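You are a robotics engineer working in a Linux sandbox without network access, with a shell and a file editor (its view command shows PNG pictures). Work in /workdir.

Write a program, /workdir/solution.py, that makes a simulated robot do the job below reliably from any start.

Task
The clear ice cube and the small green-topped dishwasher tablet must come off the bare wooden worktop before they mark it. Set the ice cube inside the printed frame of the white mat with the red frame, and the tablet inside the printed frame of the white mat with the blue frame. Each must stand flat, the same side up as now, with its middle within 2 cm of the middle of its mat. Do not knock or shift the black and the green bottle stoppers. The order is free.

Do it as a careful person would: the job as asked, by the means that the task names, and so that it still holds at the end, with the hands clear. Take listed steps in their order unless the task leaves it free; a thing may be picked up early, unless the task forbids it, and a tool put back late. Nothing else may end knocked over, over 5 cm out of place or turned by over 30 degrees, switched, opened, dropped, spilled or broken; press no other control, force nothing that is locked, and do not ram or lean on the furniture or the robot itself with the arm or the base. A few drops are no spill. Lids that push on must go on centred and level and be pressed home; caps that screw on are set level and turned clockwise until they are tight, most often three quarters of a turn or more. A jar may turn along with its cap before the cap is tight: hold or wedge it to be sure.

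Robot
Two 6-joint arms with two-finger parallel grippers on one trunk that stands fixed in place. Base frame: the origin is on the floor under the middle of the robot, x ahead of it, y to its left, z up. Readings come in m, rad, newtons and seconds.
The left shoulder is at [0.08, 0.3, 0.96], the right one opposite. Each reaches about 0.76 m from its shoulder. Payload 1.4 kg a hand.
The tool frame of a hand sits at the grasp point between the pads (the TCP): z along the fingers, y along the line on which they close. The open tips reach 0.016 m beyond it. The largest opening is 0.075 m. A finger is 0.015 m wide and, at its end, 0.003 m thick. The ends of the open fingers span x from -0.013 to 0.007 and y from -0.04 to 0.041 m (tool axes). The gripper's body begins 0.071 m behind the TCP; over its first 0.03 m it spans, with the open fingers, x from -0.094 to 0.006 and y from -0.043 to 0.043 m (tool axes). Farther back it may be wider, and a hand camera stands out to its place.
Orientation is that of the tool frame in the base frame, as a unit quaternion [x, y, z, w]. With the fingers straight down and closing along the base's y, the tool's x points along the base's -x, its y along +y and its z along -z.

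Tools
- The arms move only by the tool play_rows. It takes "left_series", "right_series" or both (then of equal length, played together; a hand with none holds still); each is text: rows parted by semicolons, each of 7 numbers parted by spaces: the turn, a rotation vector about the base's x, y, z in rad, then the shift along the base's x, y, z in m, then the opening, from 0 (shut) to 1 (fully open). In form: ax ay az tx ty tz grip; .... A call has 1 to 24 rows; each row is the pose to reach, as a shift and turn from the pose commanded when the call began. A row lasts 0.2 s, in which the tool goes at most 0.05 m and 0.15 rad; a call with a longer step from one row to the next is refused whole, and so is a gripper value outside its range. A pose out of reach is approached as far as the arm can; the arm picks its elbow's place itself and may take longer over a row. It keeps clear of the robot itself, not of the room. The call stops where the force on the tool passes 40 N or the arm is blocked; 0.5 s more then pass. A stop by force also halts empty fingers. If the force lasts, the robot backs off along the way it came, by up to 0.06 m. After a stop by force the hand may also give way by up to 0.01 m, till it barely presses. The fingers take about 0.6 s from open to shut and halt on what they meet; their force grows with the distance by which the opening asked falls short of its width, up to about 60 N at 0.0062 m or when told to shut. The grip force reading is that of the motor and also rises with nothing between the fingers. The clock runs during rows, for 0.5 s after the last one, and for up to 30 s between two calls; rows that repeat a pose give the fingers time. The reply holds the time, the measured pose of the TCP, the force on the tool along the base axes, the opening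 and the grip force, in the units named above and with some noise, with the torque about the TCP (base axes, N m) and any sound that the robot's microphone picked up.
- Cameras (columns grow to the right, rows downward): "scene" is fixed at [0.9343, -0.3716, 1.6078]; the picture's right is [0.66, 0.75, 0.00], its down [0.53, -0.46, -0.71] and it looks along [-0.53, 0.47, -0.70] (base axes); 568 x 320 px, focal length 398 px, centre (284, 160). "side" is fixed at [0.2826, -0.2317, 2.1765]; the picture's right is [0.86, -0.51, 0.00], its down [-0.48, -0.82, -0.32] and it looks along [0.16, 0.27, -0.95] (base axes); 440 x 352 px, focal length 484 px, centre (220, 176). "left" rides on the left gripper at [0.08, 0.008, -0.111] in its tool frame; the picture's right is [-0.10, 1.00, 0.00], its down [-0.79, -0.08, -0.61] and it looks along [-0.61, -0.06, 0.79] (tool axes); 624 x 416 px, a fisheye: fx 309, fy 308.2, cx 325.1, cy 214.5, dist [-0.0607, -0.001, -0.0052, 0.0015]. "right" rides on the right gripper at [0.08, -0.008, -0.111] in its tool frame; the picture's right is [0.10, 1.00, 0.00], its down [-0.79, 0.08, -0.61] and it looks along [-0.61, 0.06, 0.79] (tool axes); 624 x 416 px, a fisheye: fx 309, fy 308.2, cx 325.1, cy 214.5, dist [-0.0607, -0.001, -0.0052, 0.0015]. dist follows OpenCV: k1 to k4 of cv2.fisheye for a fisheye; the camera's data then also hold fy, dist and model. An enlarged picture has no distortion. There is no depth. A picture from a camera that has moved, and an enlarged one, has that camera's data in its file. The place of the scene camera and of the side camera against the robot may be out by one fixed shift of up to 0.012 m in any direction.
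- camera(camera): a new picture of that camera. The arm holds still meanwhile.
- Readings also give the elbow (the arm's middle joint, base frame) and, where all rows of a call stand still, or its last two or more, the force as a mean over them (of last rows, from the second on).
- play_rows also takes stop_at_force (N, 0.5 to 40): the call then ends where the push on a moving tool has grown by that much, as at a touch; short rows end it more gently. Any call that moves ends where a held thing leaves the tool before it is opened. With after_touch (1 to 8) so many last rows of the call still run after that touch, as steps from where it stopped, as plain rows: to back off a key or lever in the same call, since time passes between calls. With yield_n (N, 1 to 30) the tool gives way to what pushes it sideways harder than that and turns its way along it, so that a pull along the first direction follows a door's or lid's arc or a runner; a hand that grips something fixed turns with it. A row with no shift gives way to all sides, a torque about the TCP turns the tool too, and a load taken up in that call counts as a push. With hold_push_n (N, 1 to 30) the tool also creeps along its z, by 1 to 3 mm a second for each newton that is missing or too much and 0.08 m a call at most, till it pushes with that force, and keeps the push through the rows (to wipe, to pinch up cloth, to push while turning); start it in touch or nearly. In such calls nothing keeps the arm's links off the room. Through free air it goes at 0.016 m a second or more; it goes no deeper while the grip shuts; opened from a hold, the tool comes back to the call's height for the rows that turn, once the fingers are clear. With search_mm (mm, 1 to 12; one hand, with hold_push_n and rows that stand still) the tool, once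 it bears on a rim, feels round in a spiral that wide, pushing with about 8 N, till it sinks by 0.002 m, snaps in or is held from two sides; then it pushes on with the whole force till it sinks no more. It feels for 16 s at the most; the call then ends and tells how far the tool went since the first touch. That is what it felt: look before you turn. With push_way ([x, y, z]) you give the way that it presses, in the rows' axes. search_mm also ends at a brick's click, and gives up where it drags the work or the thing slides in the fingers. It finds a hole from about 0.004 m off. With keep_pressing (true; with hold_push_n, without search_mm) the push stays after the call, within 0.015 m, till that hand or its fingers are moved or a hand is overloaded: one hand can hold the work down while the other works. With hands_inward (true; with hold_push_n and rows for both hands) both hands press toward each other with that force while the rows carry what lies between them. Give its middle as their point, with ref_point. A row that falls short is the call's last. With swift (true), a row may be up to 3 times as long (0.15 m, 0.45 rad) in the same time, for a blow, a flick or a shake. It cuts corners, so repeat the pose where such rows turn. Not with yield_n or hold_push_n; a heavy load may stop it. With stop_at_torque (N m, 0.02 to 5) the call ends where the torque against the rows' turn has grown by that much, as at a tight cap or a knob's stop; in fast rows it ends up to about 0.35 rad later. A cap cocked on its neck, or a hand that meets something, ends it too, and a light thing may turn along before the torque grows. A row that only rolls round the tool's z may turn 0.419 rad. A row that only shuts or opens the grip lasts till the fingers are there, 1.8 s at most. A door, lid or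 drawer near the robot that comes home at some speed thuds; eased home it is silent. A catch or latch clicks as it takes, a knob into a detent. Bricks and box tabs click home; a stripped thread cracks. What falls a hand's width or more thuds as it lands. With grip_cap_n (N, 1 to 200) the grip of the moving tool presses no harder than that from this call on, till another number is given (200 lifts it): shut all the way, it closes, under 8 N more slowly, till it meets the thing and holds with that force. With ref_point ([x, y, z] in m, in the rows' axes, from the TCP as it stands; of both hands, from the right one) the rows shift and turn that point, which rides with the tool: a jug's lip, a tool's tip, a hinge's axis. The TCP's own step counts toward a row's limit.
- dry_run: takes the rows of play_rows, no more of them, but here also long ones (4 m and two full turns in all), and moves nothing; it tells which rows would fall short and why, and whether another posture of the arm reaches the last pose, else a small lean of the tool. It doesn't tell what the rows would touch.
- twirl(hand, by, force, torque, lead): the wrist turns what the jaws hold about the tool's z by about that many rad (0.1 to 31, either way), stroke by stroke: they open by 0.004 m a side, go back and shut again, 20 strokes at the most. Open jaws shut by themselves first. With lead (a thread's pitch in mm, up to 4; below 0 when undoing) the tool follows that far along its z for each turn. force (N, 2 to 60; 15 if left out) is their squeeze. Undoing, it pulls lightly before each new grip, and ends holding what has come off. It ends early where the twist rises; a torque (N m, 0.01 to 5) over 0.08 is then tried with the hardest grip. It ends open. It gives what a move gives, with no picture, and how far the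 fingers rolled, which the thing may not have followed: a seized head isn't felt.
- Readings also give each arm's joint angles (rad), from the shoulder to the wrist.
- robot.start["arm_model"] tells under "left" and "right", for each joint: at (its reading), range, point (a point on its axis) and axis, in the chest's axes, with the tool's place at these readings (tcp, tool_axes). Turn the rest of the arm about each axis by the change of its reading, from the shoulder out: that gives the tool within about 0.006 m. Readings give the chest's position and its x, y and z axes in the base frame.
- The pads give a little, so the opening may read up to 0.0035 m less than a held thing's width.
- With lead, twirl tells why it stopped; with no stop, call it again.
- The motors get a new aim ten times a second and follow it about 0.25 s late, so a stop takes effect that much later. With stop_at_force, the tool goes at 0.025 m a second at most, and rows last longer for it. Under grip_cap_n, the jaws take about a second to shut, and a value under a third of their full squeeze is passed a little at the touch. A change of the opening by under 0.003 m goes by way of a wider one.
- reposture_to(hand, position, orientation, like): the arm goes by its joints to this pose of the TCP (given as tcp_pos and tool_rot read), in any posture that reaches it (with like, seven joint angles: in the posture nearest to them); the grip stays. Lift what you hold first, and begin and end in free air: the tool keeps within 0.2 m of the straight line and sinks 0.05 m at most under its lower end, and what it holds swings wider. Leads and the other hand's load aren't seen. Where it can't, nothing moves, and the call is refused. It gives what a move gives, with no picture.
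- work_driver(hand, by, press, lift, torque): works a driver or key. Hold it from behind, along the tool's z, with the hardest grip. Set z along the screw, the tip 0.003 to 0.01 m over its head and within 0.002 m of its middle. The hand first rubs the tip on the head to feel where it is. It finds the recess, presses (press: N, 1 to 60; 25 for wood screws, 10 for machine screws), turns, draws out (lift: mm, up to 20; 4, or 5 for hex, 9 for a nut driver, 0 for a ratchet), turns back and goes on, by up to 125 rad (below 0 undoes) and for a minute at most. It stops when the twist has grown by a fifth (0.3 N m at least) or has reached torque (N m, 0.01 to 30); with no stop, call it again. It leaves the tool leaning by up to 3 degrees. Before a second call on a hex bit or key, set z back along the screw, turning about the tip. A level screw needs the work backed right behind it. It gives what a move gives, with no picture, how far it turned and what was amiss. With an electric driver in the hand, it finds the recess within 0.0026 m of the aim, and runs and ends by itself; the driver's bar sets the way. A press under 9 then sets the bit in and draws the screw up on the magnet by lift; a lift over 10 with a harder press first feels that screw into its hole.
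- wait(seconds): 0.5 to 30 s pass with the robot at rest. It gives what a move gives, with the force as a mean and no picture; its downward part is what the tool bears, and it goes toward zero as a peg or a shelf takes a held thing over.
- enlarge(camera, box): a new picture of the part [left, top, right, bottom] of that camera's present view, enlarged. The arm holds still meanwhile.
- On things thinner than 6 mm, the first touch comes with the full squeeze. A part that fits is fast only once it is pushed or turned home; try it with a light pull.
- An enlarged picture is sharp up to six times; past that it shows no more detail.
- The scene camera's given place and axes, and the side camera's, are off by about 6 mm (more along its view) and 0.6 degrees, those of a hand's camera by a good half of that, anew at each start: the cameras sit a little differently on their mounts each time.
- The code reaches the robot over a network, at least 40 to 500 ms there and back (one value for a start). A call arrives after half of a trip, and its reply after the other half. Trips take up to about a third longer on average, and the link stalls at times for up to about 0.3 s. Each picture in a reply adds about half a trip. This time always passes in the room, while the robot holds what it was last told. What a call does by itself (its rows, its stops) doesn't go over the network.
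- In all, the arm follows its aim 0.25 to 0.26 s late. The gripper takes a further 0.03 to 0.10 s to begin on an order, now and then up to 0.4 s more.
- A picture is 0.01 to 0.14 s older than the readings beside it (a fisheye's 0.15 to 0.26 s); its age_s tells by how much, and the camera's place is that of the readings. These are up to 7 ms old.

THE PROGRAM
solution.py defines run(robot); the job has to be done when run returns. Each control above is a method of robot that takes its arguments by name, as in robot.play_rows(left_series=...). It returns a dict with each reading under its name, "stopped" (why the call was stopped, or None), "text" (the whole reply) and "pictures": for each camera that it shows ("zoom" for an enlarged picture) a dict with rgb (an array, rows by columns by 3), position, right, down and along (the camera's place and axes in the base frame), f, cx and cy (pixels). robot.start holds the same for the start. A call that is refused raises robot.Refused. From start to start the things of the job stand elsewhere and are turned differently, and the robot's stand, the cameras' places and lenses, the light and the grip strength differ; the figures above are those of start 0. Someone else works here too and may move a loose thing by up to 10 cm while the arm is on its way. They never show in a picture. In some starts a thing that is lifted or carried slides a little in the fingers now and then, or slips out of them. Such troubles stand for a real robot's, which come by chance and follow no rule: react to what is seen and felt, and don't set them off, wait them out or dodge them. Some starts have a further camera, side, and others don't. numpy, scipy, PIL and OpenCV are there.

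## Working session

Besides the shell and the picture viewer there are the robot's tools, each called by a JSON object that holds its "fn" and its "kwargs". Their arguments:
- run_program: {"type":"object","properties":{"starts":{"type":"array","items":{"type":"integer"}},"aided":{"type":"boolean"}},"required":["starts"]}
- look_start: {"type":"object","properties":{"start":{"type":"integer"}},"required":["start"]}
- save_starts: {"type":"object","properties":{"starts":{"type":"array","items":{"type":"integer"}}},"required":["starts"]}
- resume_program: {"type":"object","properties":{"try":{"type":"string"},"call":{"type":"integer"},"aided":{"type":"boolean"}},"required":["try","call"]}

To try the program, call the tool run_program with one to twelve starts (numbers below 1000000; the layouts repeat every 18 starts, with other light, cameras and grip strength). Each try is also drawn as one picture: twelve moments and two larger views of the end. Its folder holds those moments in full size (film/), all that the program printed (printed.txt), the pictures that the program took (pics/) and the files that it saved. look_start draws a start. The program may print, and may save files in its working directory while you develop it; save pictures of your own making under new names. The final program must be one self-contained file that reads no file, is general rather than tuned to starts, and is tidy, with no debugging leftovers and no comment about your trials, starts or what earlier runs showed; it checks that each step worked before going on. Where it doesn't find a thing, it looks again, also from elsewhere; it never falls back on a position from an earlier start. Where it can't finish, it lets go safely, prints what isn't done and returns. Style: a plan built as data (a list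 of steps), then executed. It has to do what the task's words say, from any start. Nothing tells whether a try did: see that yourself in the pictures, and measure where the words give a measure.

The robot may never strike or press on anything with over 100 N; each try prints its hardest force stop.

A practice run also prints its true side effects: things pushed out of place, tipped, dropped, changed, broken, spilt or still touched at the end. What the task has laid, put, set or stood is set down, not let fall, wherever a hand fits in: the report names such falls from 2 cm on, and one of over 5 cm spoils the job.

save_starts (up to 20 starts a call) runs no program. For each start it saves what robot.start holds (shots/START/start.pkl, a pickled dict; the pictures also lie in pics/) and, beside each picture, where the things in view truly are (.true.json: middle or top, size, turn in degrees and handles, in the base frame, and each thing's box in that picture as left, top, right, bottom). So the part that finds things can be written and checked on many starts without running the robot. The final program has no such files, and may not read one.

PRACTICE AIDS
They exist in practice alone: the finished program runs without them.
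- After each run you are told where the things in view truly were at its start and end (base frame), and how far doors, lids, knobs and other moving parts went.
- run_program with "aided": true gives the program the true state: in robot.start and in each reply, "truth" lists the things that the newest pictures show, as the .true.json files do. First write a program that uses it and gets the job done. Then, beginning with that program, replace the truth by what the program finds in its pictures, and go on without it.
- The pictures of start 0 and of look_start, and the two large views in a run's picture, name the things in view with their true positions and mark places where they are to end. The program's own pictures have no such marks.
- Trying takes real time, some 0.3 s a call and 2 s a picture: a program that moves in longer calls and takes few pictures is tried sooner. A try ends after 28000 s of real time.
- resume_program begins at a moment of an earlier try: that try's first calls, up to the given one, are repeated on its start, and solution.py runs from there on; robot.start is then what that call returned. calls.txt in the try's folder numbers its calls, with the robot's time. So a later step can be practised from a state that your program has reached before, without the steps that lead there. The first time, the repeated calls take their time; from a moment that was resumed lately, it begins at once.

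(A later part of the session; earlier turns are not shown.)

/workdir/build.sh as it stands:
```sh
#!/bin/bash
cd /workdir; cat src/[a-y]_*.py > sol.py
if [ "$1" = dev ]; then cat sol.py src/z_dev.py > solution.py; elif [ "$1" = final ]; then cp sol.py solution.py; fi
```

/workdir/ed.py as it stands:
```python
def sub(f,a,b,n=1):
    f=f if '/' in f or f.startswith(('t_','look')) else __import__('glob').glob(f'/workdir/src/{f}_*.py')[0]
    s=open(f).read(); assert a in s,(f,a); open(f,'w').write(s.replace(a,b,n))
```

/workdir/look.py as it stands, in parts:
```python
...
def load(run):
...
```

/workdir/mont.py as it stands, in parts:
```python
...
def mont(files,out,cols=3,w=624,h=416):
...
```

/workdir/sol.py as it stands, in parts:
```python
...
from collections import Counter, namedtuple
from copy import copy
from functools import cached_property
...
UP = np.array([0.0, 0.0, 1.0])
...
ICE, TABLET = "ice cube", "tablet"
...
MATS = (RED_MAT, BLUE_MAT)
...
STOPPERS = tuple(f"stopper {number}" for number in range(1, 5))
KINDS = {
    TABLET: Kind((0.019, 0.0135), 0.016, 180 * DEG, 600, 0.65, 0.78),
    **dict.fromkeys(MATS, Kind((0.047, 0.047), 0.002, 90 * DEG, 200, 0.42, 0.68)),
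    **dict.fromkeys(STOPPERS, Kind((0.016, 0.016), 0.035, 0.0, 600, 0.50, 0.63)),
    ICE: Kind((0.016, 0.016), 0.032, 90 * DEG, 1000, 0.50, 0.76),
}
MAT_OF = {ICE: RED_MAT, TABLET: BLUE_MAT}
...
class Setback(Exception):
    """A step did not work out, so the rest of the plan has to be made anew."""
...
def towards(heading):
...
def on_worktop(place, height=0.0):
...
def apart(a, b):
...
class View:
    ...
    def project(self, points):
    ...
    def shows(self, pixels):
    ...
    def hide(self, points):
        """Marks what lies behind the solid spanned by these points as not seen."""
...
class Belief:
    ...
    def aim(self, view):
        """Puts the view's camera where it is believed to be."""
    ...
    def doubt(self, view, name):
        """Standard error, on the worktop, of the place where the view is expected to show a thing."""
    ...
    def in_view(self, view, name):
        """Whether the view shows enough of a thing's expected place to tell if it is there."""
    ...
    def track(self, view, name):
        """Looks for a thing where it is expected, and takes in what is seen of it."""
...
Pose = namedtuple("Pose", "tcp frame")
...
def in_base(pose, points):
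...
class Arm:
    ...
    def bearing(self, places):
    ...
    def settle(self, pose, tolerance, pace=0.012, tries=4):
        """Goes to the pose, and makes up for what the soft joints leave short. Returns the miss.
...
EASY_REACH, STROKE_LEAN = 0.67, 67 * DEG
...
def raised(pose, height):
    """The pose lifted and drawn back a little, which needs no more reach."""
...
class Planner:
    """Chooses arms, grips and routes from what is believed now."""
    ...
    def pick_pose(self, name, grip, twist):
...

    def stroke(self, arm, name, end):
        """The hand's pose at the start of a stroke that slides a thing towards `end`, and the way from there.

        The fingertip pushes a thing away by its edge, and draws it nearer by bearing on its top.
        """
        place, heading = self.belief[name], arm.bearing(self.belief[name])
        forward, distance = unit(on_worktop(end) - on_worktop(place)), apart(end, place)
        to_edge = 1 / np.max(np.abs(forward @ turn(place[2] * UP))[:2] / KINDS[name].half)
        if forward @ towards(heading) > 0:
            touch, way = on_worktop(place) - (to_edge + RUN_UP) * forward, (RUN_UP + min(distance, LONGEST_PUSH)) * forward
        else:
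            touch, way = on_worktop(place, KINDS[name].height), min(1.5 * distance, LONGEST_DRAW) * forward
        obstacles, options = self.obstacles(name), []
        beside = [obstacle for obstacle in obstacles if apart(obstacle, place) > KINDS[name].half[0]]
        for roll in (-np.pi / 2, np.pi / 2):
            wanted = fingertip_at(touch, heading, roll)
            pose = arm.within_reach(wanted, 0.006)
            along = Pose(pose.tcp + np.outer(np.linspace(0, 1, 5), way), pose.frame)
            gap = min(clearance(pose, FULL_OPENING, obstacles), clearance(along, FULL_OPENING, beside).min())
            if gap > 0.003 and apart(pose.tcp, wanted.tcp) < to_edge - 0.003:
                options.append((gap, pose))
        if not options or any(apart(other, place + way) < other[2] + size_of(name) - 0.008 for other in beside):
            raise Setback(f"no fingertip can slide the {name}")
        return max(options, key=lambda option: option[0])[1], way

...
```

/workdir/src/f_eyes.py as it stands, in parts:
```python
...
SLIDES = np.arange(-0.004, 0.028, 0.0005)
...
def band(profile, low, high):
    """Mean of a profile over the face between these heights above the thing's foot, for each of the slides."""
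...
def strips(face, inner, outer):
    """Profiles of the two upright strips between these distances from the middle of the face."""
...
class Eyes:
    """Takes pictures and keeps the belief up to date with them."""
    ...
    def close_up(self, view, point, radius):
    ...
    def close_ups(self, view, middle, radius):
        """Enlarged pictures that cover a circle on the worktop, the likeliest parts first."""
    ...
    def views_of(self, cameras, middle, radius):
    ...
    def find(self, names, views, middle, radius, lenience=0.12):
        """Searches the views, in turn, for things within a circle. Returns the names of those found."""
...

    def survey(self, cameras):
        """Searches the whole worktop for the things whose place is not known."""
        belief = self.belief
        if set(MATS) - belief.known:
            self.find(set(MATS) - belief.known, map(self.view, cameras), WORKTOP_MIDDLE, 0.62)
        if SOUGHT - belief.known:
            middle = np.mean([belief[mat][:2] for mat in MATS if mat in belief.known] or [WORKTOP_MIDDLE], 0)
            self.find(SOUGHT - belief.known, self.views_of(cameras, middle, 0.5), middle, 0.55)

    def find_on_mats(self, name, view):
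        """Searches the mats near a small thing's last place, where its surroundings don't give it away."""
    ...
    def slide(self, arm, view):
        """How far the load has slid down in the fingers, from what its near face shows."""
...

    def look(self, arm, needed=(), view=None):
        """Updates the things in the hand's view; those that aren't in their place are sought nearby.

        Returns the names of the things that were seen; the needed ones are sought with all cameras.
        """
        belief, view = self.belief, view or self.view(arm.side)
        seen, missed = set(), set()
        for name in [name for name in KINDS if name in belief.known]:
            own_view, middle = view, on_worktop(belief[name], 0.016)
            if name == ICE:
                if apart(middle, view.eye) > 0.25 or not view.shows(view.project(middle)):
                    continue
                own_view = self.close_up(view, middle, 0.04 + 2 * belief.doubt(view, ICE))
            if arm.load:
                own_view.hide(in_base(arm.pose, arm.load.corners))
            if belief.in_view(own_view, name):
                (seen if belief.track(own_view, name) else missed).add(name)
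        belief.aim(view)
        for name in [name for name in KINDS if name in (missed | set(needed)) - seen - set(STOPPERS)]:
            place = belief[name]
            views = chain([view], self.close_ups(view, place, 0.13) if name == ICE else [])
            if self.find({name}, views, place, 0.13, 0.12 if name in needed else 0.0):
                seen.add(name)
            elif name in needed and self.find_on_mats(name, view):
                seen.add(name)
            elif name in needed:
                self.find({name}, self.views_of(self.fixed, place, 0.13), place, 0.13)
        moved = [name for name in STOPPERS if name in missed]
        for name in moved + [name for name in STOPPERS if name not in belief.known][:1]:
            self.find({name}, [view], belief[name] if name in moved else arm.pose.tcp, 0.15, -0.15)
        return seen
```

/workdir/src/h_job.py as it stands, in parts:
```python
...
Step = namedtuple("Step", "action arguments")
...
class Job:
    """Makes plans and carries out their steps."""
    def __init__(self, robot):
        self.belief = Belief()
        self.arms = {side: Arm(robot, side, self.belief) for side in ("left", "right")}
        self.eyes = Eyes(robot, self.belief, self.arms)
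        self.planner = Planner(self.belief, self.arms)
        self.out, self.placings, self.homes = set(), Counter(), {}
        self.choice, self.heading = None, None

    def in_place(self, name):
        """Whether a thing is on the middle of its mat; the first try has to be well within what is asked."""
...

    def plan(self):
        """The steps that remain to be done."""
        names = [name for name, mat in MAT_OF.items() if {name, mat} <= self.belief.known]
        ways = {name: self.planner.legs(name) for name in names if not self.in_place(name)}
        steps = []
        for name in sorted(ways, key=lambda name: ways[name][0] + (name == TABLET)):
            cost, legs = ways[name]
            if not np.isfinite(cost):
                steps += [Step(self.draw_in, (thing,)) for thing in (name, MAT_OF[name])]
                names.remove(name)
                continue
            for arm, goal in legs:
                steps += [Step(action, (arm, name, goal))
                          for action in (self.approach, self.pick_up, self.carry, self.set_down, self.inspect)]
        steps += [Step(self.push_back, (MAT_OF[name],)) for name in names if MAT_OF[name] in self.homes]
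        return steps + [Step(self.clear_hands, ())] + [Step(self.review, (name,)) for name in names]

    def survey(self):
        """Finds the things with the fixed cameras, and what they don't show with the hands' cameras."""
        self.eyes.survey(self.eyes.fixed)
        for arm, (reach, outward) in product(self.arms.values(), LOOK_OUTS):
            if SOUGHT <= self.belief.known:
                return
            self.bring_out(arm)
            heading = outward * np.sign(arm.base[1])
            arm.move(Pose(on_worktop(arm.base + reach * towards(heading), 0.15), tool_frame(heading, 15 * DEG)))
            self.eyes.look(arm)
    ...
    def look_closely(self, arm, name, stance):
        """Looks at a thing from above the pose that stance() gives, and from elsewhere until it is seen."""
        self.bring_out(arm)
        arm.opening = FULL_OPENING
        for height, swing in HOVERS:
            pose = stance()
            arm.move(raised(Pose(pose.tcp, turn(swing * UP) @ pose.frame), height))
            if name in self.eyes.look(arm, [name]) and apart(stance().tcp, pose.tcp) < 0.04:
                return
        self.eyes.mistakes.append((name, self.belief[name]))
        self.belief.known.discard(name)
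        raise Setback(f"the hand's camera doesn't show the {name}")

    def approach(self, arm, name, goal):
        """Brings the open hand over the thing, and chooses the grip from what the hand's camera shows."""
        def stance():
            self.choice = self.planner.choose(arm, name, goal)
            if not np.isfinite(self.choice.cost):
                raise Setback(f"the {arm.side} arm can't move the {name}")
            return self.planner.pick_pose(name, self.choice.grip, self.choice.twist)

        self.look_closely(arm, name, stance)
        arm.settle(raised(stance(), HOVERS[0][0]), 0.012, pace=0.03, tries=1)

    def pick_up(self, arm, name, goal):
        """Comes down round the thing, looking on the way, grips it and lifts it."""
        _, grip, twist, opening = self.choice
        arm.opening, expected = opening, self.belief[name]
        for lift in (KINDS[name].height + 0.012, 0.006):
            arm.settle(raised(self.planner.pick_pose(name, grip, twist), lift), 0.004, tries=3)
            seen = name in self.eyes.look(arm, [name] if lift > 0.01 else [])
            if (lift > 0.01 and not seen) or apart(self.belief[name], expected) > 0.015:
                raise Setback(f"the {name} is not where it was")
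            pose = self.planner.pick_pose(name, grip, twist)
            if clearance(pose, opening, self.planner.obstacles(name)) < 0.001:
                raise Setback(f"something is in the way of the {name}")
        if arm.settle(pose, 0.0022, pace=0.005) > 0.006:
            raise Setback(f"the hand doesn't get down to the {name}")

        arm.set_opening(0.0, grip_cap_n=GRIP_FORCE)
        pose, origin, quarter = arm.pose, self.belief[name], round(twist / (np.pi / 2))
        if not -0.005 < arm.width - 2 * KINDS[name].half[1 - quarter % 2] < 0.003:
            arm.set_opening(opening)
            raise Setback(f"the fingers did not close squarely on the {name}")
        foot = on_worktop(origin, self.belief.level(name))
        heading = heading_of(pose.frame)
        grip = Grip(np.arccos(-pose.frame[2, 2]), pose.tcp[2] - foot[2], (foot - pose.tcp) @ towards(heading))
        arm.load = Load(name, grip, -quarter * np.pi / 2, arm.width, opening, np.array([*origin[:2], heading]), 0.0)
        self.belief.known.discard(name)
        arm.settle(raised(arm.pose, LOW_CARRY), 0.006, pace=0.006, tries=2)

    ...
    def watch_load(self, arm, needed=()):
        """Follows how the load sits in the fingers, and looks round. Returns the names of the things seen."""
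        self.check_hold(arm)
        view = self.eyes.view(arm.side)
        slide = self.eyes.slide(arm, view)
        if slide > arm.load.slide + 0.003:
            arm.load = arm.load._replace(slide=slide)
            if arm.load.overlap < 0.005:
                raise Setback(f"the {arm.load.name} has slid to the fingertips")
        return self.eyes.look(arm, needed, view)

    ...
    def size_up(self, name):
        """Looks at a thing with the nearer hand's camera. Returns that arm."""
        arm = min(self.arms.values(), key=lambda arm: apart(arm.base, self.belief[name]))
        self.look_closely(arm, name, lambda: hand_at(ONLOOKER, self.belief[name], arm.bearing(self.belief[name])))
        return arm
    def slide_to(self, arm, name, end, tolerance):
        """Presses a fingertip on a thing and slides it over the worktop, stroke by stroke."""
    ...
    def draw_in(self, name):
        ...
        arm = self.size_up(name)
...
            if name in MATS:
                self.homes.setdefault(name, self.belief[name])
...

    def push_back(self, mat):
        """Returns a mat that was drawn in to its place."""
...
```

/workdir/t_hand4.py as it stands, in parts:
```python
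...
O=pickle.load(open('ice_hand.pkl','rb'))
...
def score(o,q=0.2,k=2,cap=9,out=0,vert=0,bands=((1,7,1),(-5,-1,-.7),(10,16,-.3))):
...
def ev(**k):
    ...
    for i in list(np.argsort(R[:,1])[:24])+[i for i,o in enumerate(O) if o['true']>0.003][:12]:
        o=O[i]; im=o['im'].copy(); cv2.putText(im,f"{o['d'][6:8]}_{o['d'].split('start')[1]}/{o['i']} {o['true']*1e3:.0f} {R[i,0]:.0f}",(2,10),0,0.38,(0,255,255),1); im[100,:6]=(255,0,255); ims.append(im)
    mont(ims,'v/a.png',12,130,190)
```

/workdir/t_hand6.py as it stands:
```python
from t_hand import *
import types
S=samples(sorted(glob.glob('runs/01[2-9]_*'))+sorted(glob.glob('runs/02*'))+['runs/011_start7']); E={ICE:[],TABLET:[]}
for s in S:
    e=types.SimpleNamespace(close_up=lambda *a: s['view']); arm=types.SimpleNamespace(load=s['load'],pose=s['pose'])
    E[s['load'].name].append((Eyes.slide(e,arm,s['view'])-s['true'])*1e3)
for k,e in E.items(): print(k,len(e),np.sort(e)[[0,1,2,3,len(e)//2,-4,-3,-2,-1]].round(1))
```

View /workdir/v/a.png

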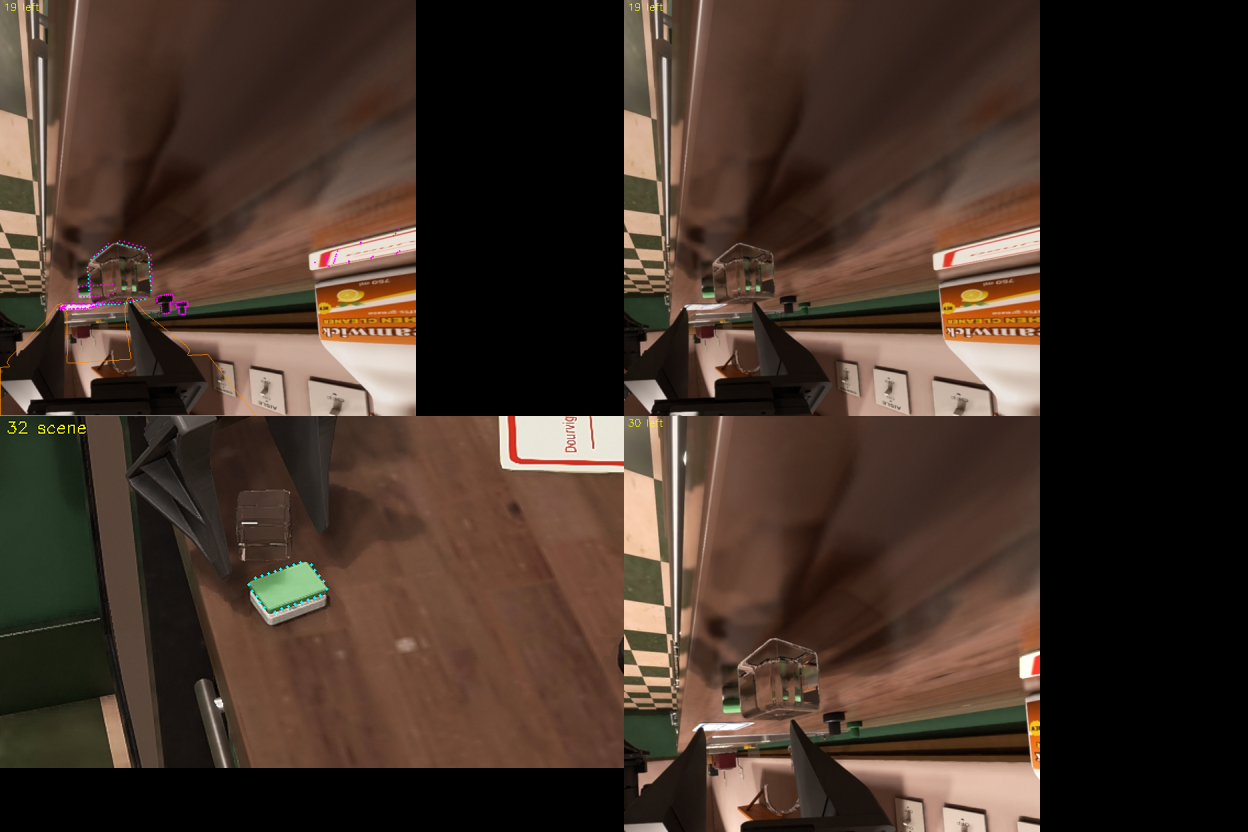

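```bash
cd /workdir; cat > /tmp/e2.py <<'E'
from ed import sub
sub('a','from copy import copy','from copy import copy, deepcopy')
s=open('src/h_job.py').read()
a=s.index('    def plan(self'); b=s.index('    def survey(self')
s=s[:a]+'''    def plan(self):
        """The steps that remain to be done, each chosen for how things will stand by then."""
        names = [name for name, mat in MAT_OF.items() if {name, mat} <= self.belief.known]
        waiting, steps = [name for name in names if not self.in_place(name)], []
        planner, drawn = Planner(deepcopy(self.belief), self.arms), set(self.homes)
        for name in [name for name in waiting if np.isinf(planner.legs(name)[0])]:
            for thing in filter(planner.is_far, (name, MAT_OF[name])):
                steps.append(Step(self.draw_in, (thing,)))
                planner.belief.place(thing, planner.nearer_place(thing), 0.01)
                drawn.add(thing)
        while waiting:
            ways = {name: planner.legs(name) for name in waiting}
            name = min(waiting, key=lambda name: ways[name][0] + (name == TABLET) + 3 * (self.approaches[name] // 3))
            waiting.remove(name)
            cost, legs = ways[name]
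            if np.isinf(cost):
                steps += [Step(self.size_up, (thing,)) for thing in (name, MAT_OF[name])]
                continue
            for arm, goal in legs:
                steps += [Step(action, (arm, name, goal))
                          for action in (self.approach, self.pick_up, self.carry, self.set_down, self.inspect)]
            planner.belief.place(name, planner.belief[MAT_OF[name]], 0.01)
        steps += [Step(self.push_back, (mat,)) for mat in MATS if mat in drawn & self.belief.known]
        return steps + [Step(self.clear_hands, ())] + [Step(self.review, (name,)) for name in names]

'''+s[b:]
open('src/h_job.py','w').write(s)
sub('h','self.out, self.placings, self.homes = set(), Counter(), {}','self.out, self.homes, self.approaches, self.placings = set(), {}, Counter(), Counter()')
sub('h','''        self.look_closely(arm, name, stance)
        arm.settle''','''        self.approaches[name] += 1
        self.look_closely(arm, name, stance)
        arm.settle''')
sub('h','''if name in self.eyes.look(arm, [name]) and apart(stance().tcp''','''if self.eyes.look(arm, [name]).get(name) == arm.side and apart(stance().tcp''')
sub('h','''        for lift in (KINDS[name].height + 0.012, 0.006):
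            arm.settle(raised(self.planner.pick_pose(name, grip, twist), lift), 0.004, tries=3)
            seen = name in self.eyes.look(arm, [name] if lift > 0.01 else [])
            if (lift > 0.01 and not seen) or apart(self.belief[name], expected) > 0.015:
''','''        for lift, needed in ((KINDS[name].height + 0.012, {name}), (0.006, set())):
            arm.settle(raised(self.planner.pick_pose(name, grip, twist), lift), 0.004, tries=3)
            if needed - set(self.eyes.look(arm, needed)) or apart(self.belief[name], expected) > 0.015:
''')
sub('h','''        arm = min(self.arms.values(), key=lambda arm: apart(arm.base, self.belief[name]))
        self.look_closely''','''        arm = self.planner.nearer_arm(name)
        self.look_closely''')
sub('h','''        if apart(arm.base, self.belief[name]) > EASY_REACH + 0.01:
            if name in MATS:
                self.homes.setdefault(name, self.belief[name])
            self.slide_to(arm, name, arm.base + EASY_REACH * towards(arm.bearing(self.belief[name])), 0.008)
''','''        self.homes.setdefault(name, self.belief[name])
        if self.planner.is_far(name):
            self.slide_to(arm, name, self.planner.nearer_place(name), 0.008)
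''')
sub('h','''raise Setback(f"the hand's camera doesn't show the {name}")
            pose, way''','''raise Setback(f"no camera shows the {name}")
            pose, way''')
sub('h','Returns the names of the things seen.','Returns what `Eyes.look` does.')
sub('g','''    def stroke(self''','''    def nearer_arm(self, name):
        return min(self.arms.values(), key=lambda arm: apart(arm.base, self.belief[name]))

    def is_far(self, name):
        return apart(self.nearer_arm(name).base, self.belief[name]) > EASY_REACH + 0.01

    def nearer_place(self, name):
        arm, pose = self.nearer_arm(name), self.belief[name]
        return np.array([*(arm.base + EASY_REACH * towards(arm.bearing(pose)))[:2], pose[2]])

    def stroke(self''')
s=open('src/f_eyes.py').read()
a=s.index('    def look(self')
s=s[:a]+'''    def look(self, arm, needed=(), view=None):
        """Updates the things in the hand's view; those that aren't in their place are sought nearby.

        Tells for each thing that was seen whether the hand's camera showed it: needed ones are sought with all.
        """
        belief, view = self.belief, view or self.view(arm.side)
        seen, missed = {}, set()
        for name in [name for name in KINDS if name in belief.known]:
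            own_view, middle = view, on_worktop(belief[name], 0.016)
            if name == ICE:
                if apart(middle, view.eye) > 0.25 or not view.shows(view.project(middle)):
                    continue
                own_view = self.close_up(view, middle, 0.04 + 2 * belief.doubt(view, ICE))
            if arm.load:
                own_view.hide(in_base(arm.pose, arm.load.corners))
            if not belief.in_view(own_view, name):
                continue
            if belief.track(own_view, name):
                seen[name] = True
            else:
                missed.add(name)
        belief.aim(view)
        for name in [name for name in KINDS if name in (missed | set(needed)) - set(seen) - set(STOPPERS)]:
            place = belief[name]
            views = chain([view], self.close_ups(view, place, 0.13) if name == ICE else [])
            if self.find({name}, views, place, 0.13, 0.12 if name in needed else 0.0):
                seen[name] = True
            elif name in needed and self.find_on_mats(name, view):
                seen[name] = True
            elif name in needed and self.find({name}, self.views_of(self.fixed, place, 0.13), place, 0.13):
                seen[name] = False
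        moved = [name for name in STOPPERS if name in missed]
        for name in moved + [name for name in STOPPERS if name not in belief.known][:1]:
            self.find({name}, [view], belief[name] if name in moved else arm.pose.tcp, 0.15, -0.15)
        return seen
'''
open('src/f_eyes.py','w').write(s)
sub('h','.get(name) == arm.side and','.get(name) and')
E
PYTHONPATH=. python /tmp/e2.py; ./build.sh dev; cat > t_plan2.py <<'E'
from sol import *
import pickle,time,sys
LAY=pickle.load(open('layouts.pkl','rb'))
class R: pass
for n in map(int,sys.argv[1:]) if sys.argv[1:] else range(18):
    r=R(); r.start=pickle.load(open(f'shots/{n}/start.pkl','rb')); j=Job(r)
    for k,v in LAY[n].items(): j.belief.place({'green stopper':STOPPERS[0],'black stopper':STOPPERS[1]}.get(k,k),v,0.001)
    t=time.time(); P=j.plan()
    print(n,[(s.action.__name__,[getattr(a,'side',a if isinstance(a,str) else (a.mat or a.spot.round(2).tolist()) if isinstance(a,Goal) else '') for a in s.arguments]) for s in P if s.action.__name__ in('approach','draw_in','size_up','push_back')],'%.1fs'%(time.time()-t))
E
python t_plan2.py 3 0 16
```

```text
3 [('draw_in', ['red-framed mat']), ('approach', ['left', 'ice cube', 'red-framed mat']), ('approach', ['left', 'tablet', [0.63, 0.02, -0.79]]), ('approach', ['right', 'tablet', 'blue-framed mat']), ('push_back', ['red-framed mat'])] 2.6s
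0 [('approach', ['left', 'ice cube', 'red-framed mat']), ('approach', ['left', 'tablet', 'blue-framed mat'])] 1.1s
16 [('approach', ['left', 'ice cube', 'red-framed mat']), ('approach', ['right', 'tablet', 'blue-framed mat'])] 1.3s
```

{"fn": "run_program", "kwargs": {"starts": [3,21], "aided": true}}

```text
start 3: the program ran to its end; ended at 339 s after 213 calls; force stops 0; side effects: none; picture: runs/016_start3/film.png
truly, at the start (base frame, m): ice cube middle [0.619, 0.181, 0.926], turned 76.0 degrees; beer mat middle [0.836, 0.244, 0.911], turned 73.0 degrees; dishwasher tablet middle [0.621, 0.127, 0.918], turned 14.0 degrees; beer mat middle [0.647, -0.082, 0.911], turned -94.0 degrees; bottle stopper middle [0.802, 0.027, 0.927], turned 28.0 degrees; bottle stopper middle [0.955, -0.073, 0.927], turned -96.0 degrees
truly, at the end (base frame, m): ice cube middle [0.815, 0.243, 0.928], turned 95.0 degrees; beer mat middle [0.819, 0.242, 0.911], turned 84.0 degrees; dishwasher tablet middle [0.649, -0.083, 0.92], turned -69.0 degrees; beer mat middle [0.647, -0.082, 0.911], turned -94.0 degrees; bottle stopper middle [0.802, 0.027, 0.927], turned 28.0 degrees; bottle stopper middle [0.955, -0.073, 0.927], turned -96.0 degrees
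truly, parts that move: top left service counter drawer slides from 0 (shut) to 475 (open) mm: -0 at the start, -0 to -0 on the way, -0 at the end; spray bottle trigger turns from 0 (shut) to 20 (open) degrees: -0 at the start, -0 to -0 on the way, -0 at the end; second left service counter drawer slides from 0 (shut) to 475 (open) mm: 0 at the start, 0 to 0 on the way, 0 at the end
The ice cube stands on the red-framed mat.
The tablet stands on the blue-framed mat.

start 21: the program ran to its end; ended at 291 s after 217 calls; force stops 0; side effects: none; picture: runs/016_start21/film.png
truly, at the start (base frame, m): ice cube middle [0.619, 0.181, 0.926], turned 76.0 degrees; beer mat middle [0.836, 0.244, 0.911], turned 73.0 degrees; dishwasher tablet middle [0.621, 0.127, 0.918], turned 14.0 degrees; beer mat middle [0.647, -0.082, 0.911], turned -94.0 degrees; bottle stopper middle [0.802, 0.027, 0.927], turned 28.0 degrees; bottle stopper middle [0.955, -0.073, 0.927], turned -96.0 degrees
truly, at the end (base frame, m): ice cube middle [0.825, 0.245, 0.928], turned 99.0 degrees; beer mat middle [0.825, 0.246, 0.911], turned 87.0 degrees; dishwasher tablet middle [0.644, -0.085, 0.92], turned -69.0 degrees; beer mat middle [0.647, -0.082, 0.911], turned -94.0 degrees; bottle stopper middle [0.802, 0.027, 0.927], turned 28.0 degrees; bottle stopper middle [0.955, -0.073, 0.927], turned -96.0 degrees
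truly, parts that move: top left service counter drawer slides from 0 (shut) to 475 (open) mm: -0 at the start, -0 to -0 on the way, -0 at the end; spray bottle trigger turns from 0 (shut) to 20 (open) degrees: -0 at the start, -0 to -0 on the way, -0 at the end; second left service counter drawer slides from 0 (shut) to 475 (open) mm: 0 at the start, 0 to 0 on the way, 0 at the end
Setback: the ice cube is not where it was.
The ice cube stands on the red-framed mat.
The tablet stands on the blue-framed mat.
```

```bash
cd /workdir; python digest.py 016 | cut -c1-500; grep -n "approach\|pick_up\|set_down" runs/016_start3/dev.txt; awk '/approach .*tablet/{f=1} f' runs/016_start3/dev.txt | head -75 | cut -c1-180
```

```text
runs/016_start21 moves 106 maxmiss [121.2   9.1  16.9] <draw_in ['red-framed mat']> <size_up ['red-framed mat']> 
   left ice cube  cost 4.08 lean 54 h 21 ah 6 tw 270 op 48 <SETBACK the ice cube is not where it was> 
   left ice cube  cost 0.69 lean 54 h 21 ah 6 tw 270 op 58 G21.5 0/2@9 -0/-0@18 -1/0@17 18/-0@18 0/-1@37 G35.7 
   left tablet  cost 0.56 lean 50 h 19 ah 5 tw 0 op 53 G23.9 -1/0@15 -0/1@15 -0/1@18 -1/0@18 G21.6 
   right tablet  cost 0.88 lean 52 h 19 ah 6 tw 90 op 64 G15.3 -0/-0@18 0/-0@12 -0/-0@15 -0/-1@16 G18.5 <size_up ['red-framed mat']> 
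   END t=290.3 calls=217 cpu=27
runs/016_start3 moves 112 maxmiss [119.9  10.4  20.2] <draw_in ['red-framed mat']> <size_up ['red-framed mat']> 
   left ice cube  cost 4.44 lean 54 h 21 ah 6 tw 270 op 48 G23.3 0/1@14 0/-1@20 0/1@19 1/1@16 4/3@15 G28.7 
   left tablet  cost 0.52 lean 50 h 19 ah 5 tw 0 op 53 G16.8 -2/1@15 -2/1@11 2/4@15 1/5@13 G16.9 
   right tablet  cost 1.04 lean 52 h 19 ah 6 tw 82 op 64 G20.2 -1/0@12 0/-0@17 -1/-0@15 -2/-2@19 -1/-1@13 G21.5 <size_up ['red-framed mat']> 
   END t=337.1 calls=213 cpu=22
73:approach ['left', 'ice cube', '']
77:pick_up ['left', 'ice cube', ''] cost 4.44 lean 54 h 21 ah 6 tw 270 op 48
102:set_down ['left', 'ice cube', '']
110:approach ['left', 'tablet', '']
113:pick_up ['left', 'tablet', ''] cost 0.52 lean 50 h 19 ah 5 tw 0 op 53
138:set_down ['left', 'tablet', '']
148:approach ['right', 'tablet', '']
157:pick_up ['right', 'tablet', ''] cost 1.04 lean 52 h 19 ah 6 tw 82 op 64
182:set_down ['right', 'tablet', '']
approach ['left', 'tablet', '']
      t147 move->[577 121 104] miss [-0.3 2.5 -2.3][-0.4 0.6 0.1] F[7 -3 1] w74.6 r50 
    look e=[2.6 2.5 1.4][-0.7 -0.4 2.9] #99: tablt 0.96 [-1.3 2.2]-2; red-t 0.68 [-0.6 2.6]-1; bluet 0.97 [-1.9 2.2]0; stop1 0.88 [-0.8 0.9]
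pick_up ['left', 'tablet', ''] cost 0.52 lean 50 h 19 ah 5 tw 0 op 53
      t150 move->[603 126 47] miss [-0.4 0.5 -5.6][-0.3 0.7 -0.3] F[3 -2 2] w52.6 r56 
      t152 move->[603 126 47] miss [0.9 0.3 3.3][-0.0 -0.1 0.1] F[1 -1 1] w52.6 r59 
    look e=[2.3 0.9 -0.1][-0.7 -0.4 3.0] #102: tablt 0.92 [-0.4 3.4]-1; bluet 0.68 [-1.9 1.6]0; stop1 0.62 [-0.8 1.3]
      t154 move->[613 128 25] miss [0.4 -0.3 0.9][-0.2 -0.3 0.3] F[-2 0 2] w52.6 r59 
    look e=[2.9 1.0 -0.3][-0.8 -0.5 3.0] #104: tablt 0.93 [0.1 3.4]-1
      t156 move->[616 129 19] miss [0.1 -0.2 2.5][0.0 -0.3 0.2] F[-6 2 -1] w52.6 r58 
      t158 move->[616 129 19] miss [0.1 1.7 -2.1][0.1 -0.1 0.1] F[-3 3 -2] w52.6 r57 
      t160 move->[616 129 19] miss [0.2 -1.7 2.4][-0.3 -0.2 0.1] F[9 -5 0] w52.6 r59 
      t162 move->[616 129 19] miss [1.7 0.9 1.8][-0.3 -0.2 0.1] F[-7 4 -2] w52.6 r59 
      grip w26.9 f15.8 z16.8 F[2 -1 1]
      t168 move->[608 127 33] miss [1.7 0.6 6.9][-0.2 -1.1 -0.0] F[-5 4 -3] w26.9 r57 
      t170 move->[608 127 33] miss [1.3 -3.4 0.4][-0.3 -0.2 -0.1] F[9 -5 -1] w26.9 r60 
carry ['left', 'tablet', '']
    slide #113 [-1.5] was 0 lift 16 true [0.6] ah [-2.7] tilt 0 z 15 f16.1
    look e=[2.9 1.0 -0.3][-0.8 -0.5 3.0] #113: 
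      t172 move->[611 100 33] miss [3.4 -0.8 4.0][-0.2 -0.7 0.2] F[1 -2 -1] w26.9 r66 
    slide #115 [-1.5] was 0 lift 12 true [1.0] ah [-1.2] tilt 1 z 11 f15.8
    look e=[2.9 1.0 -0.3][-0.8 -0.5 3.0] #115: 
      t175 move->[615 70 33] miss [-1.2 1.1 -2.7][0.3 0.3 0.2] F[3 -1 1] w26.4 r53 
    slide #117 [1.5] was 0 lift 19 true [3.7] ah [0.7] tilt 0 z 15 f15.9
    look e=[2.9 1.0 -0.3][-0.8 -0.5 3.0] #117: 
      t178 move->[622 40 33] miss [0.9 -0.7 -1.7][-0.1 -0.2 0.1] F[-4 0 -0] w26.4 r26 
    slide #119 [1.0] was 0 lift 18 true [4.7] ah [2.0] tilt 1 z 13 f16.0
    look e=[5.2 -1.8 1.5][-0.5 0.3 2.6] #119: stop1 0.77 [0.6 0.9]
set_down ['left', 'tablet', '']
      t180 move->[624 37 25] miss [-0.8 1.1 -5.3][0.2 0.5 0.2] F[-1 0 1] w26.4 r25 
      t182 move->[624 37 25] miss [-1.0 -0.4 2.9][-0.0 -0.2 -0.1] F[-2 1 1] w26.4 r25 
      t183 move->[624 37 25] miss [1.1 0.3 5.7][-0.0 -0.3 0.0] F[8 -3 1] w26.4 r27 
      t185 move->[627 35 15] miss [-1.1 1.4 -3.4][-0.0 0.5 0.1] F[2 0 1] w26.4 r25 
      grip w53.4 f0.1 z16.9 F[5 -2 2]
inspect ['left', 'tablet', '']
      t190 move->[622 40 57] miss [0.4 0.5 7.5][-0.4 -1.0 0.0] F[0 -1 -2] w53.4 r19 
      t192 move->[608 52 90] miss [-1.1 -0.2 -1.1][0.2 0.4 0.0] F[4 -2 -1] w53.4 r16 
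    look e=[3.4 -0.7 3.6][-0.6 0.5 2.6] #128: tablt 0.98 [-4.8 2.9]-1; bluet 0.93 [-1.9 2.3]-0; stop1 0.91 [1.2 1.7]; stop2 0.84 [-1.3 0.3]
approach ['right', 'tablet', '']
park ['left']
      t196 move->[310 300 110] miss [-2.3 -0.6 -9.8][-0.1 0.9 0.1] F[2 -0 -0] w53.4 r122 
      t198 move->[398 -300 15] miss [1.0 -0.7 0.9][0.1 -0.3 -0.2] F[0 -0 -2] w75.0 r101 
      t200 move->[397 -299 90] miss [-1.5 -0.8 -6.2][-0.0 0.8 -0.0] F[-4 -0 -2] w75.0 r-1000 
      t204 move->[605 0 104] miss [-3.3 1.2 -2.2][-0.0 0.4 0.1] F[-9 -4 -4] w75.0 r9 
    mount [0.0 -1.2 0.5] 0.91
    look e=[-0.5 3.4 0.8][0.7 0.5 -2.9] #133: tablt 0.97 [-2.4 3.0]-1; red-t 0.64 [0.3 3.4]-1; stop1 0.92 [1.0 1.3]; stop2 0.96 [-0.7 -0.6]
      t208 move->[601 4 104] miss [0.2 -0.5 4.7][0.5 -0.2 -0.2] F[7 4 1] w75.0 r18 
pick_up ['right', 'tablet', ''] cost 1.04 lean 52 h 19 ah 6 tw 82 op 64
      t210 move->[622 20 47] miss [0.7 0.6 1.3][0.1 -0.5 0.2] F[-5 -3 0] w63.9 r17 
    look e=[1.2 2.2 1.6][0.6 0.4 -3.0] #136: tablt 0.95 [-1.8 2.3]-1; bluet 0.91 [-2.2 1.6]-0; stop1 0.70 [0.9 1.5]
      t212 move->[628 24 25] miss [2.2 0.9 2.3][0.1 -0.4 0.1] F[-2 -1 1] w63.9 r19 
      t214 move->[630 25 25] miss [0.9 0.0 3.5][0.3 -0.3 0.1] F[-15 -8 -2] w63.9 r16 
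    look e=[2.1 2.0 2.0][0.5 0.5 -3.0] #139: tablt 0.93 [-1.3 2.3]-1; bluet 0.97 [-2.3 1.7]-0
      t216 move->[631 26 19] miss [-0.9 -1.9 -1.3][-0.2 -0.0 -0.2] F[-7 -3 -1] w63.9 r14 
      grip w37.2 f15.4 z20.2 F[10 5 3]
      t223 move->[628 25 36] miss [0.4 2.2 7.9][0.4 -1.0 0.3] F[1 2 -1] w37.2 r14 
      t225 move->[628 25 36] miss [1.1 -1.1 3.6][0.2 -0.5 -0.1] F[4 2 -0] w37.2 r14 
carry ['right', 'tablet', '']
    slide #145 [-1.0] was 0 lift 12 true [0.4] ah [2.1] tilt 0 z 12 f15.8
    look e=[2.3 2.9 2.1][0.4 0.5 -2.9] #145: bluet 0.89 [-2.2 1.6]-0
      t228 move->[628 -1 38] miss [0.4 0.3 1.1][0.1 -0.2 0.2] F[12 5 2] w37.2 r26 
    slide #147 [0.0] was 0 lift 17 true [-0.1] ah [3.2] tilt 0 z 17 f16.2
    look e=[1.8 4.8 1.7][0.5 0.4 -3.0] #147: bluet 0.92 [-2.8 1.1]-0
      t231 move->[629 -28 38] miss [0.6 -0.1 3.1][0.1 -0.3 0.5] F[-5 -2 -3] w37.2 r38 
    slide #149 [-1.0] was 0 lift 15 true [-0.1] ah [2.5] tilt 0 z 15 f15.8
    look e=[2.1 5.4 1.6][0.4 0.4 -3.1] #149: bluet 0.91 [-2.5 0.8]-0
      t234 move->[630 -57 38] miss [1.5 3.3 1.2][0.3 -0.2 0.4] F[-7 -3 -3] w37.2 r49 
    slide #151 [-1.5] was 0 lift 17 true [-2.2] ah [2.5] tilt 0 z 19 f15.5
    look e=[2.5 3.7 1.7][0.4 0.4 -3.2] #151: bluet 0.89 [-1.5 1.0]-0
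      t237 move->[634 -85 38] miss [1.7 2.3 5.8][0.3 -0.5 0.4] F[-6 -4 -3] w37.2 r56 
    slide #153 [-1.0] was 0 lift 12 true [-0.8] ah [2.4] tilt 0 z 13 f15.5
    look e=[2.4 4.1 1.2][0.3 0.3 -3.2] #153: bluet 0.86 [-1.2 0.7]-0
set_down ['right', 'tablet', '']
      t239 move->[638 -84 30] miss [-0.3 0.9 -3.4][-0.0 0.4 0.0] F[5 2 2] w37.2 r53 
      t241 move->[638 -84 30] miss [0.6 -2.0 1.2][0.1 -0.2 -0.1] F[-11 -4 -4] w37.2 r52 
```

View /workdir/runs/016_start3/film.png

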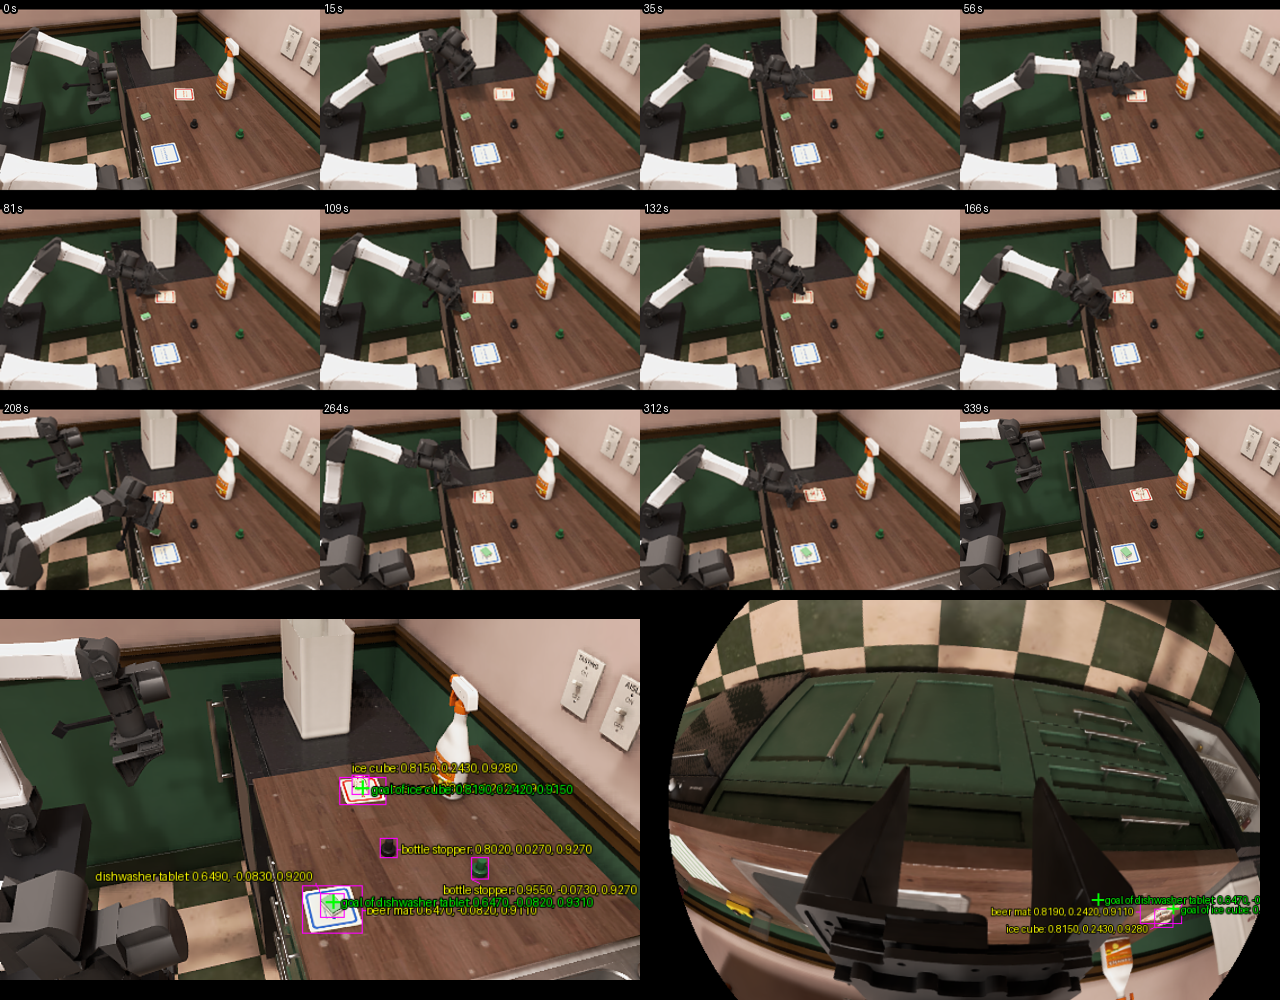

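```bash
cd /workdir; python t_hand3.py >/dev/null; cat > t_hand5.py <<'E'
from t_hand4 import *
R=ev(k=2.5,out=0.4,vert=0.3); ims=[]
for i in list(np.argsort(R[:,1])[:8]):
    o=O[i]; im=cv2.resize(o['im'],None,fx=1.5,fy=1.5); cv2.putText(im,f"{o['d'][6:8]}_{o['d'].split('start')[1]}/{o['i']} {o['true']*1e3:.0f} {R[i,0]:.0f}",(2,10),0,0.38,(0,255,255),1); im[150,:6]=(255,0,255); ims.append(im)
mont(ims,'v/a.png',8,195,285)
o=O[np.argmin(R[:,1])]; print(o['ol'][::4]*10); print(score(o,k=0,out=0.4)[::4]*10); print((score(o,k=0,out=0.4,vert=1)-score(o,k=0,out=0.4))[::4]*10)
E
python t_hand5.py; grep -n "slide #" runs/016_start21/dev.txt | head -6
```

```text
{'k': 2.5, 'out': 0.4, 'vert': 0.3} bad 2 margins [-4.2 -0.2  0.8  3.3  3.7  4.4  5.2  5.5] slid [-0.2  4.4  5.5  9.5]
[-4.2 -0.2  2.7 -2.2 -1.1  3.6 -1.2 -2.5 -0.4  0.2  3.6  5.8 -0.3 -0.4 -1.8  2.5]
[  0.5   2.5   5.9   6.6  14.   15.9   0.3 -14.5 -13.9  -4.5  10.6  17.3  12.1   4.8  -4.3  -6.9]
[ 28.5  37.9  44.1  37.9  23.1  10.   -1.8 -12.7 -17.8 -12.5 -11.5  -9.7  -4.5  -1.2  -1.3  -2.2]
81:    slide #83 [0.5] was 0 lift 11 true [1.8] ah [3.5] tilt 1 z 9 f15.6
85:    slide #87 [-0.5] was 0 lift 18 true [-0.3] ah [4.1] tilt 0 z 18 f16.4
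88:    slide #90 [-1.0] was 0 lift 17 true [0.2] ah [4.1] tilt 0 z 17 f15.5
91:    slide #93 [17.5] was 0 lift 18 true [-0.0] ah [3.6] tilt 0 z 18 f16.2
95:    slide #97 [0.0] was 18 lift 36 true [-0.8] ah [4.0] tilt 0 z 37 f16.7
118:    slide #117 [-1.0] was 0 lift 16 true [0.5] ah [4.2] tilt 0 z 15 f16.2
```

View /workdir/v/a.png

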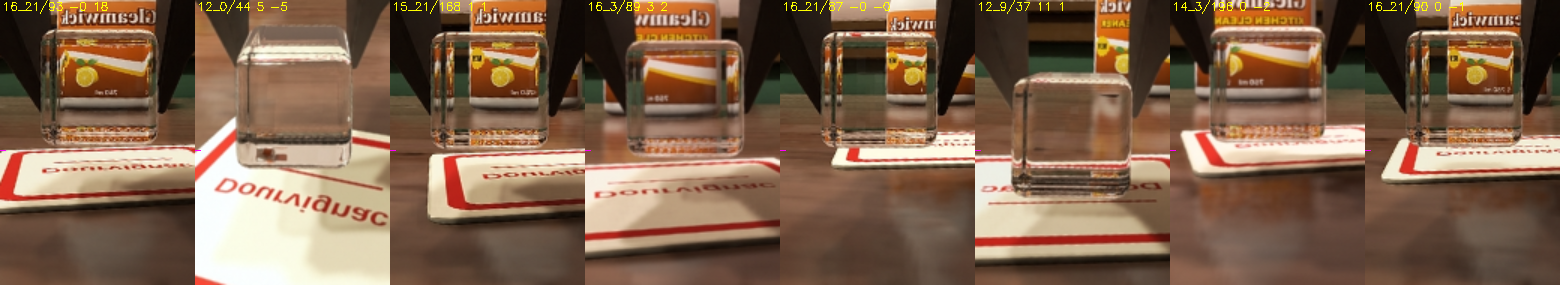

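```bash
cd /workdir; cat > /tmp/e3.py <<'E'
from ed import sub
sub('f','- 0.4 * strips(level','- 0.35 * strips(level')
sub('f','+ 0.3 * (band(edges','+ 0.5 * (band(edges')
sub('f','unchanged = SLIDES < load.slide + 0.003','unchanged = np.abs(SLIDES - load.slide) < 0.004')
sub('h','''        slide = self.eyes.slide(arm, view)
        if slide > arm.load.slide + 0.003:
''','''        slide = max(self.eyes.slide(arm, view), 0.0)
        if abs(slide - arm.load.slide) > 0.003:
''')
sub('h','''        pose = Pose(pose.tcp + (arm.load.slide / 2 - 0.002) * UP, pose.frame)
        arm.settle(pose, 0.002, pace=0.004, tries=1)
        if arm.pose.tcp[2] > pose.tcp[2] + arm.load.slide / 2 + 0.004:
''','''        pose = Pose(pose.tcp - 0.002 * UP, pose.frame)
        arm.settle(pose, 0.002, pace=0.004, tries=1)
        if arm.pose.tcp[2] > pose.tcp[2] + arm.load.slide + 0.004:
''')
sub('h','''"""Brings the load down until it stands, and lets it go."""''','''"""Brings the load down until it stands, and lets it go; the soft arm gives way to one that has slid."""''')
sub('h','''    def free_hands(self):''','''    def return_mats(self):
        for mat in self.belief.known & set(self.homes) & set(MATS):
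            self.push_back(mat)

    def free_hands(self):''')
sub('h','(job.free_hands, job.clear_hands) * 2','(job.free_hands, job.return_mats, job.clear_hands) * 2')
E
PYTHONPATH=. python /tmp/e3.py; ./build.sh dev; python t_hand6.py
```

```text
ice cube 126 [-5.5 -3.6 -3.  -2.6 -0.4  2.7  3.2  3.5  4.4]
tablet 119 [-5.6 -5.4 -4.8 -3.7 -0.2  2.9  3.1  3.5  4.1]
```

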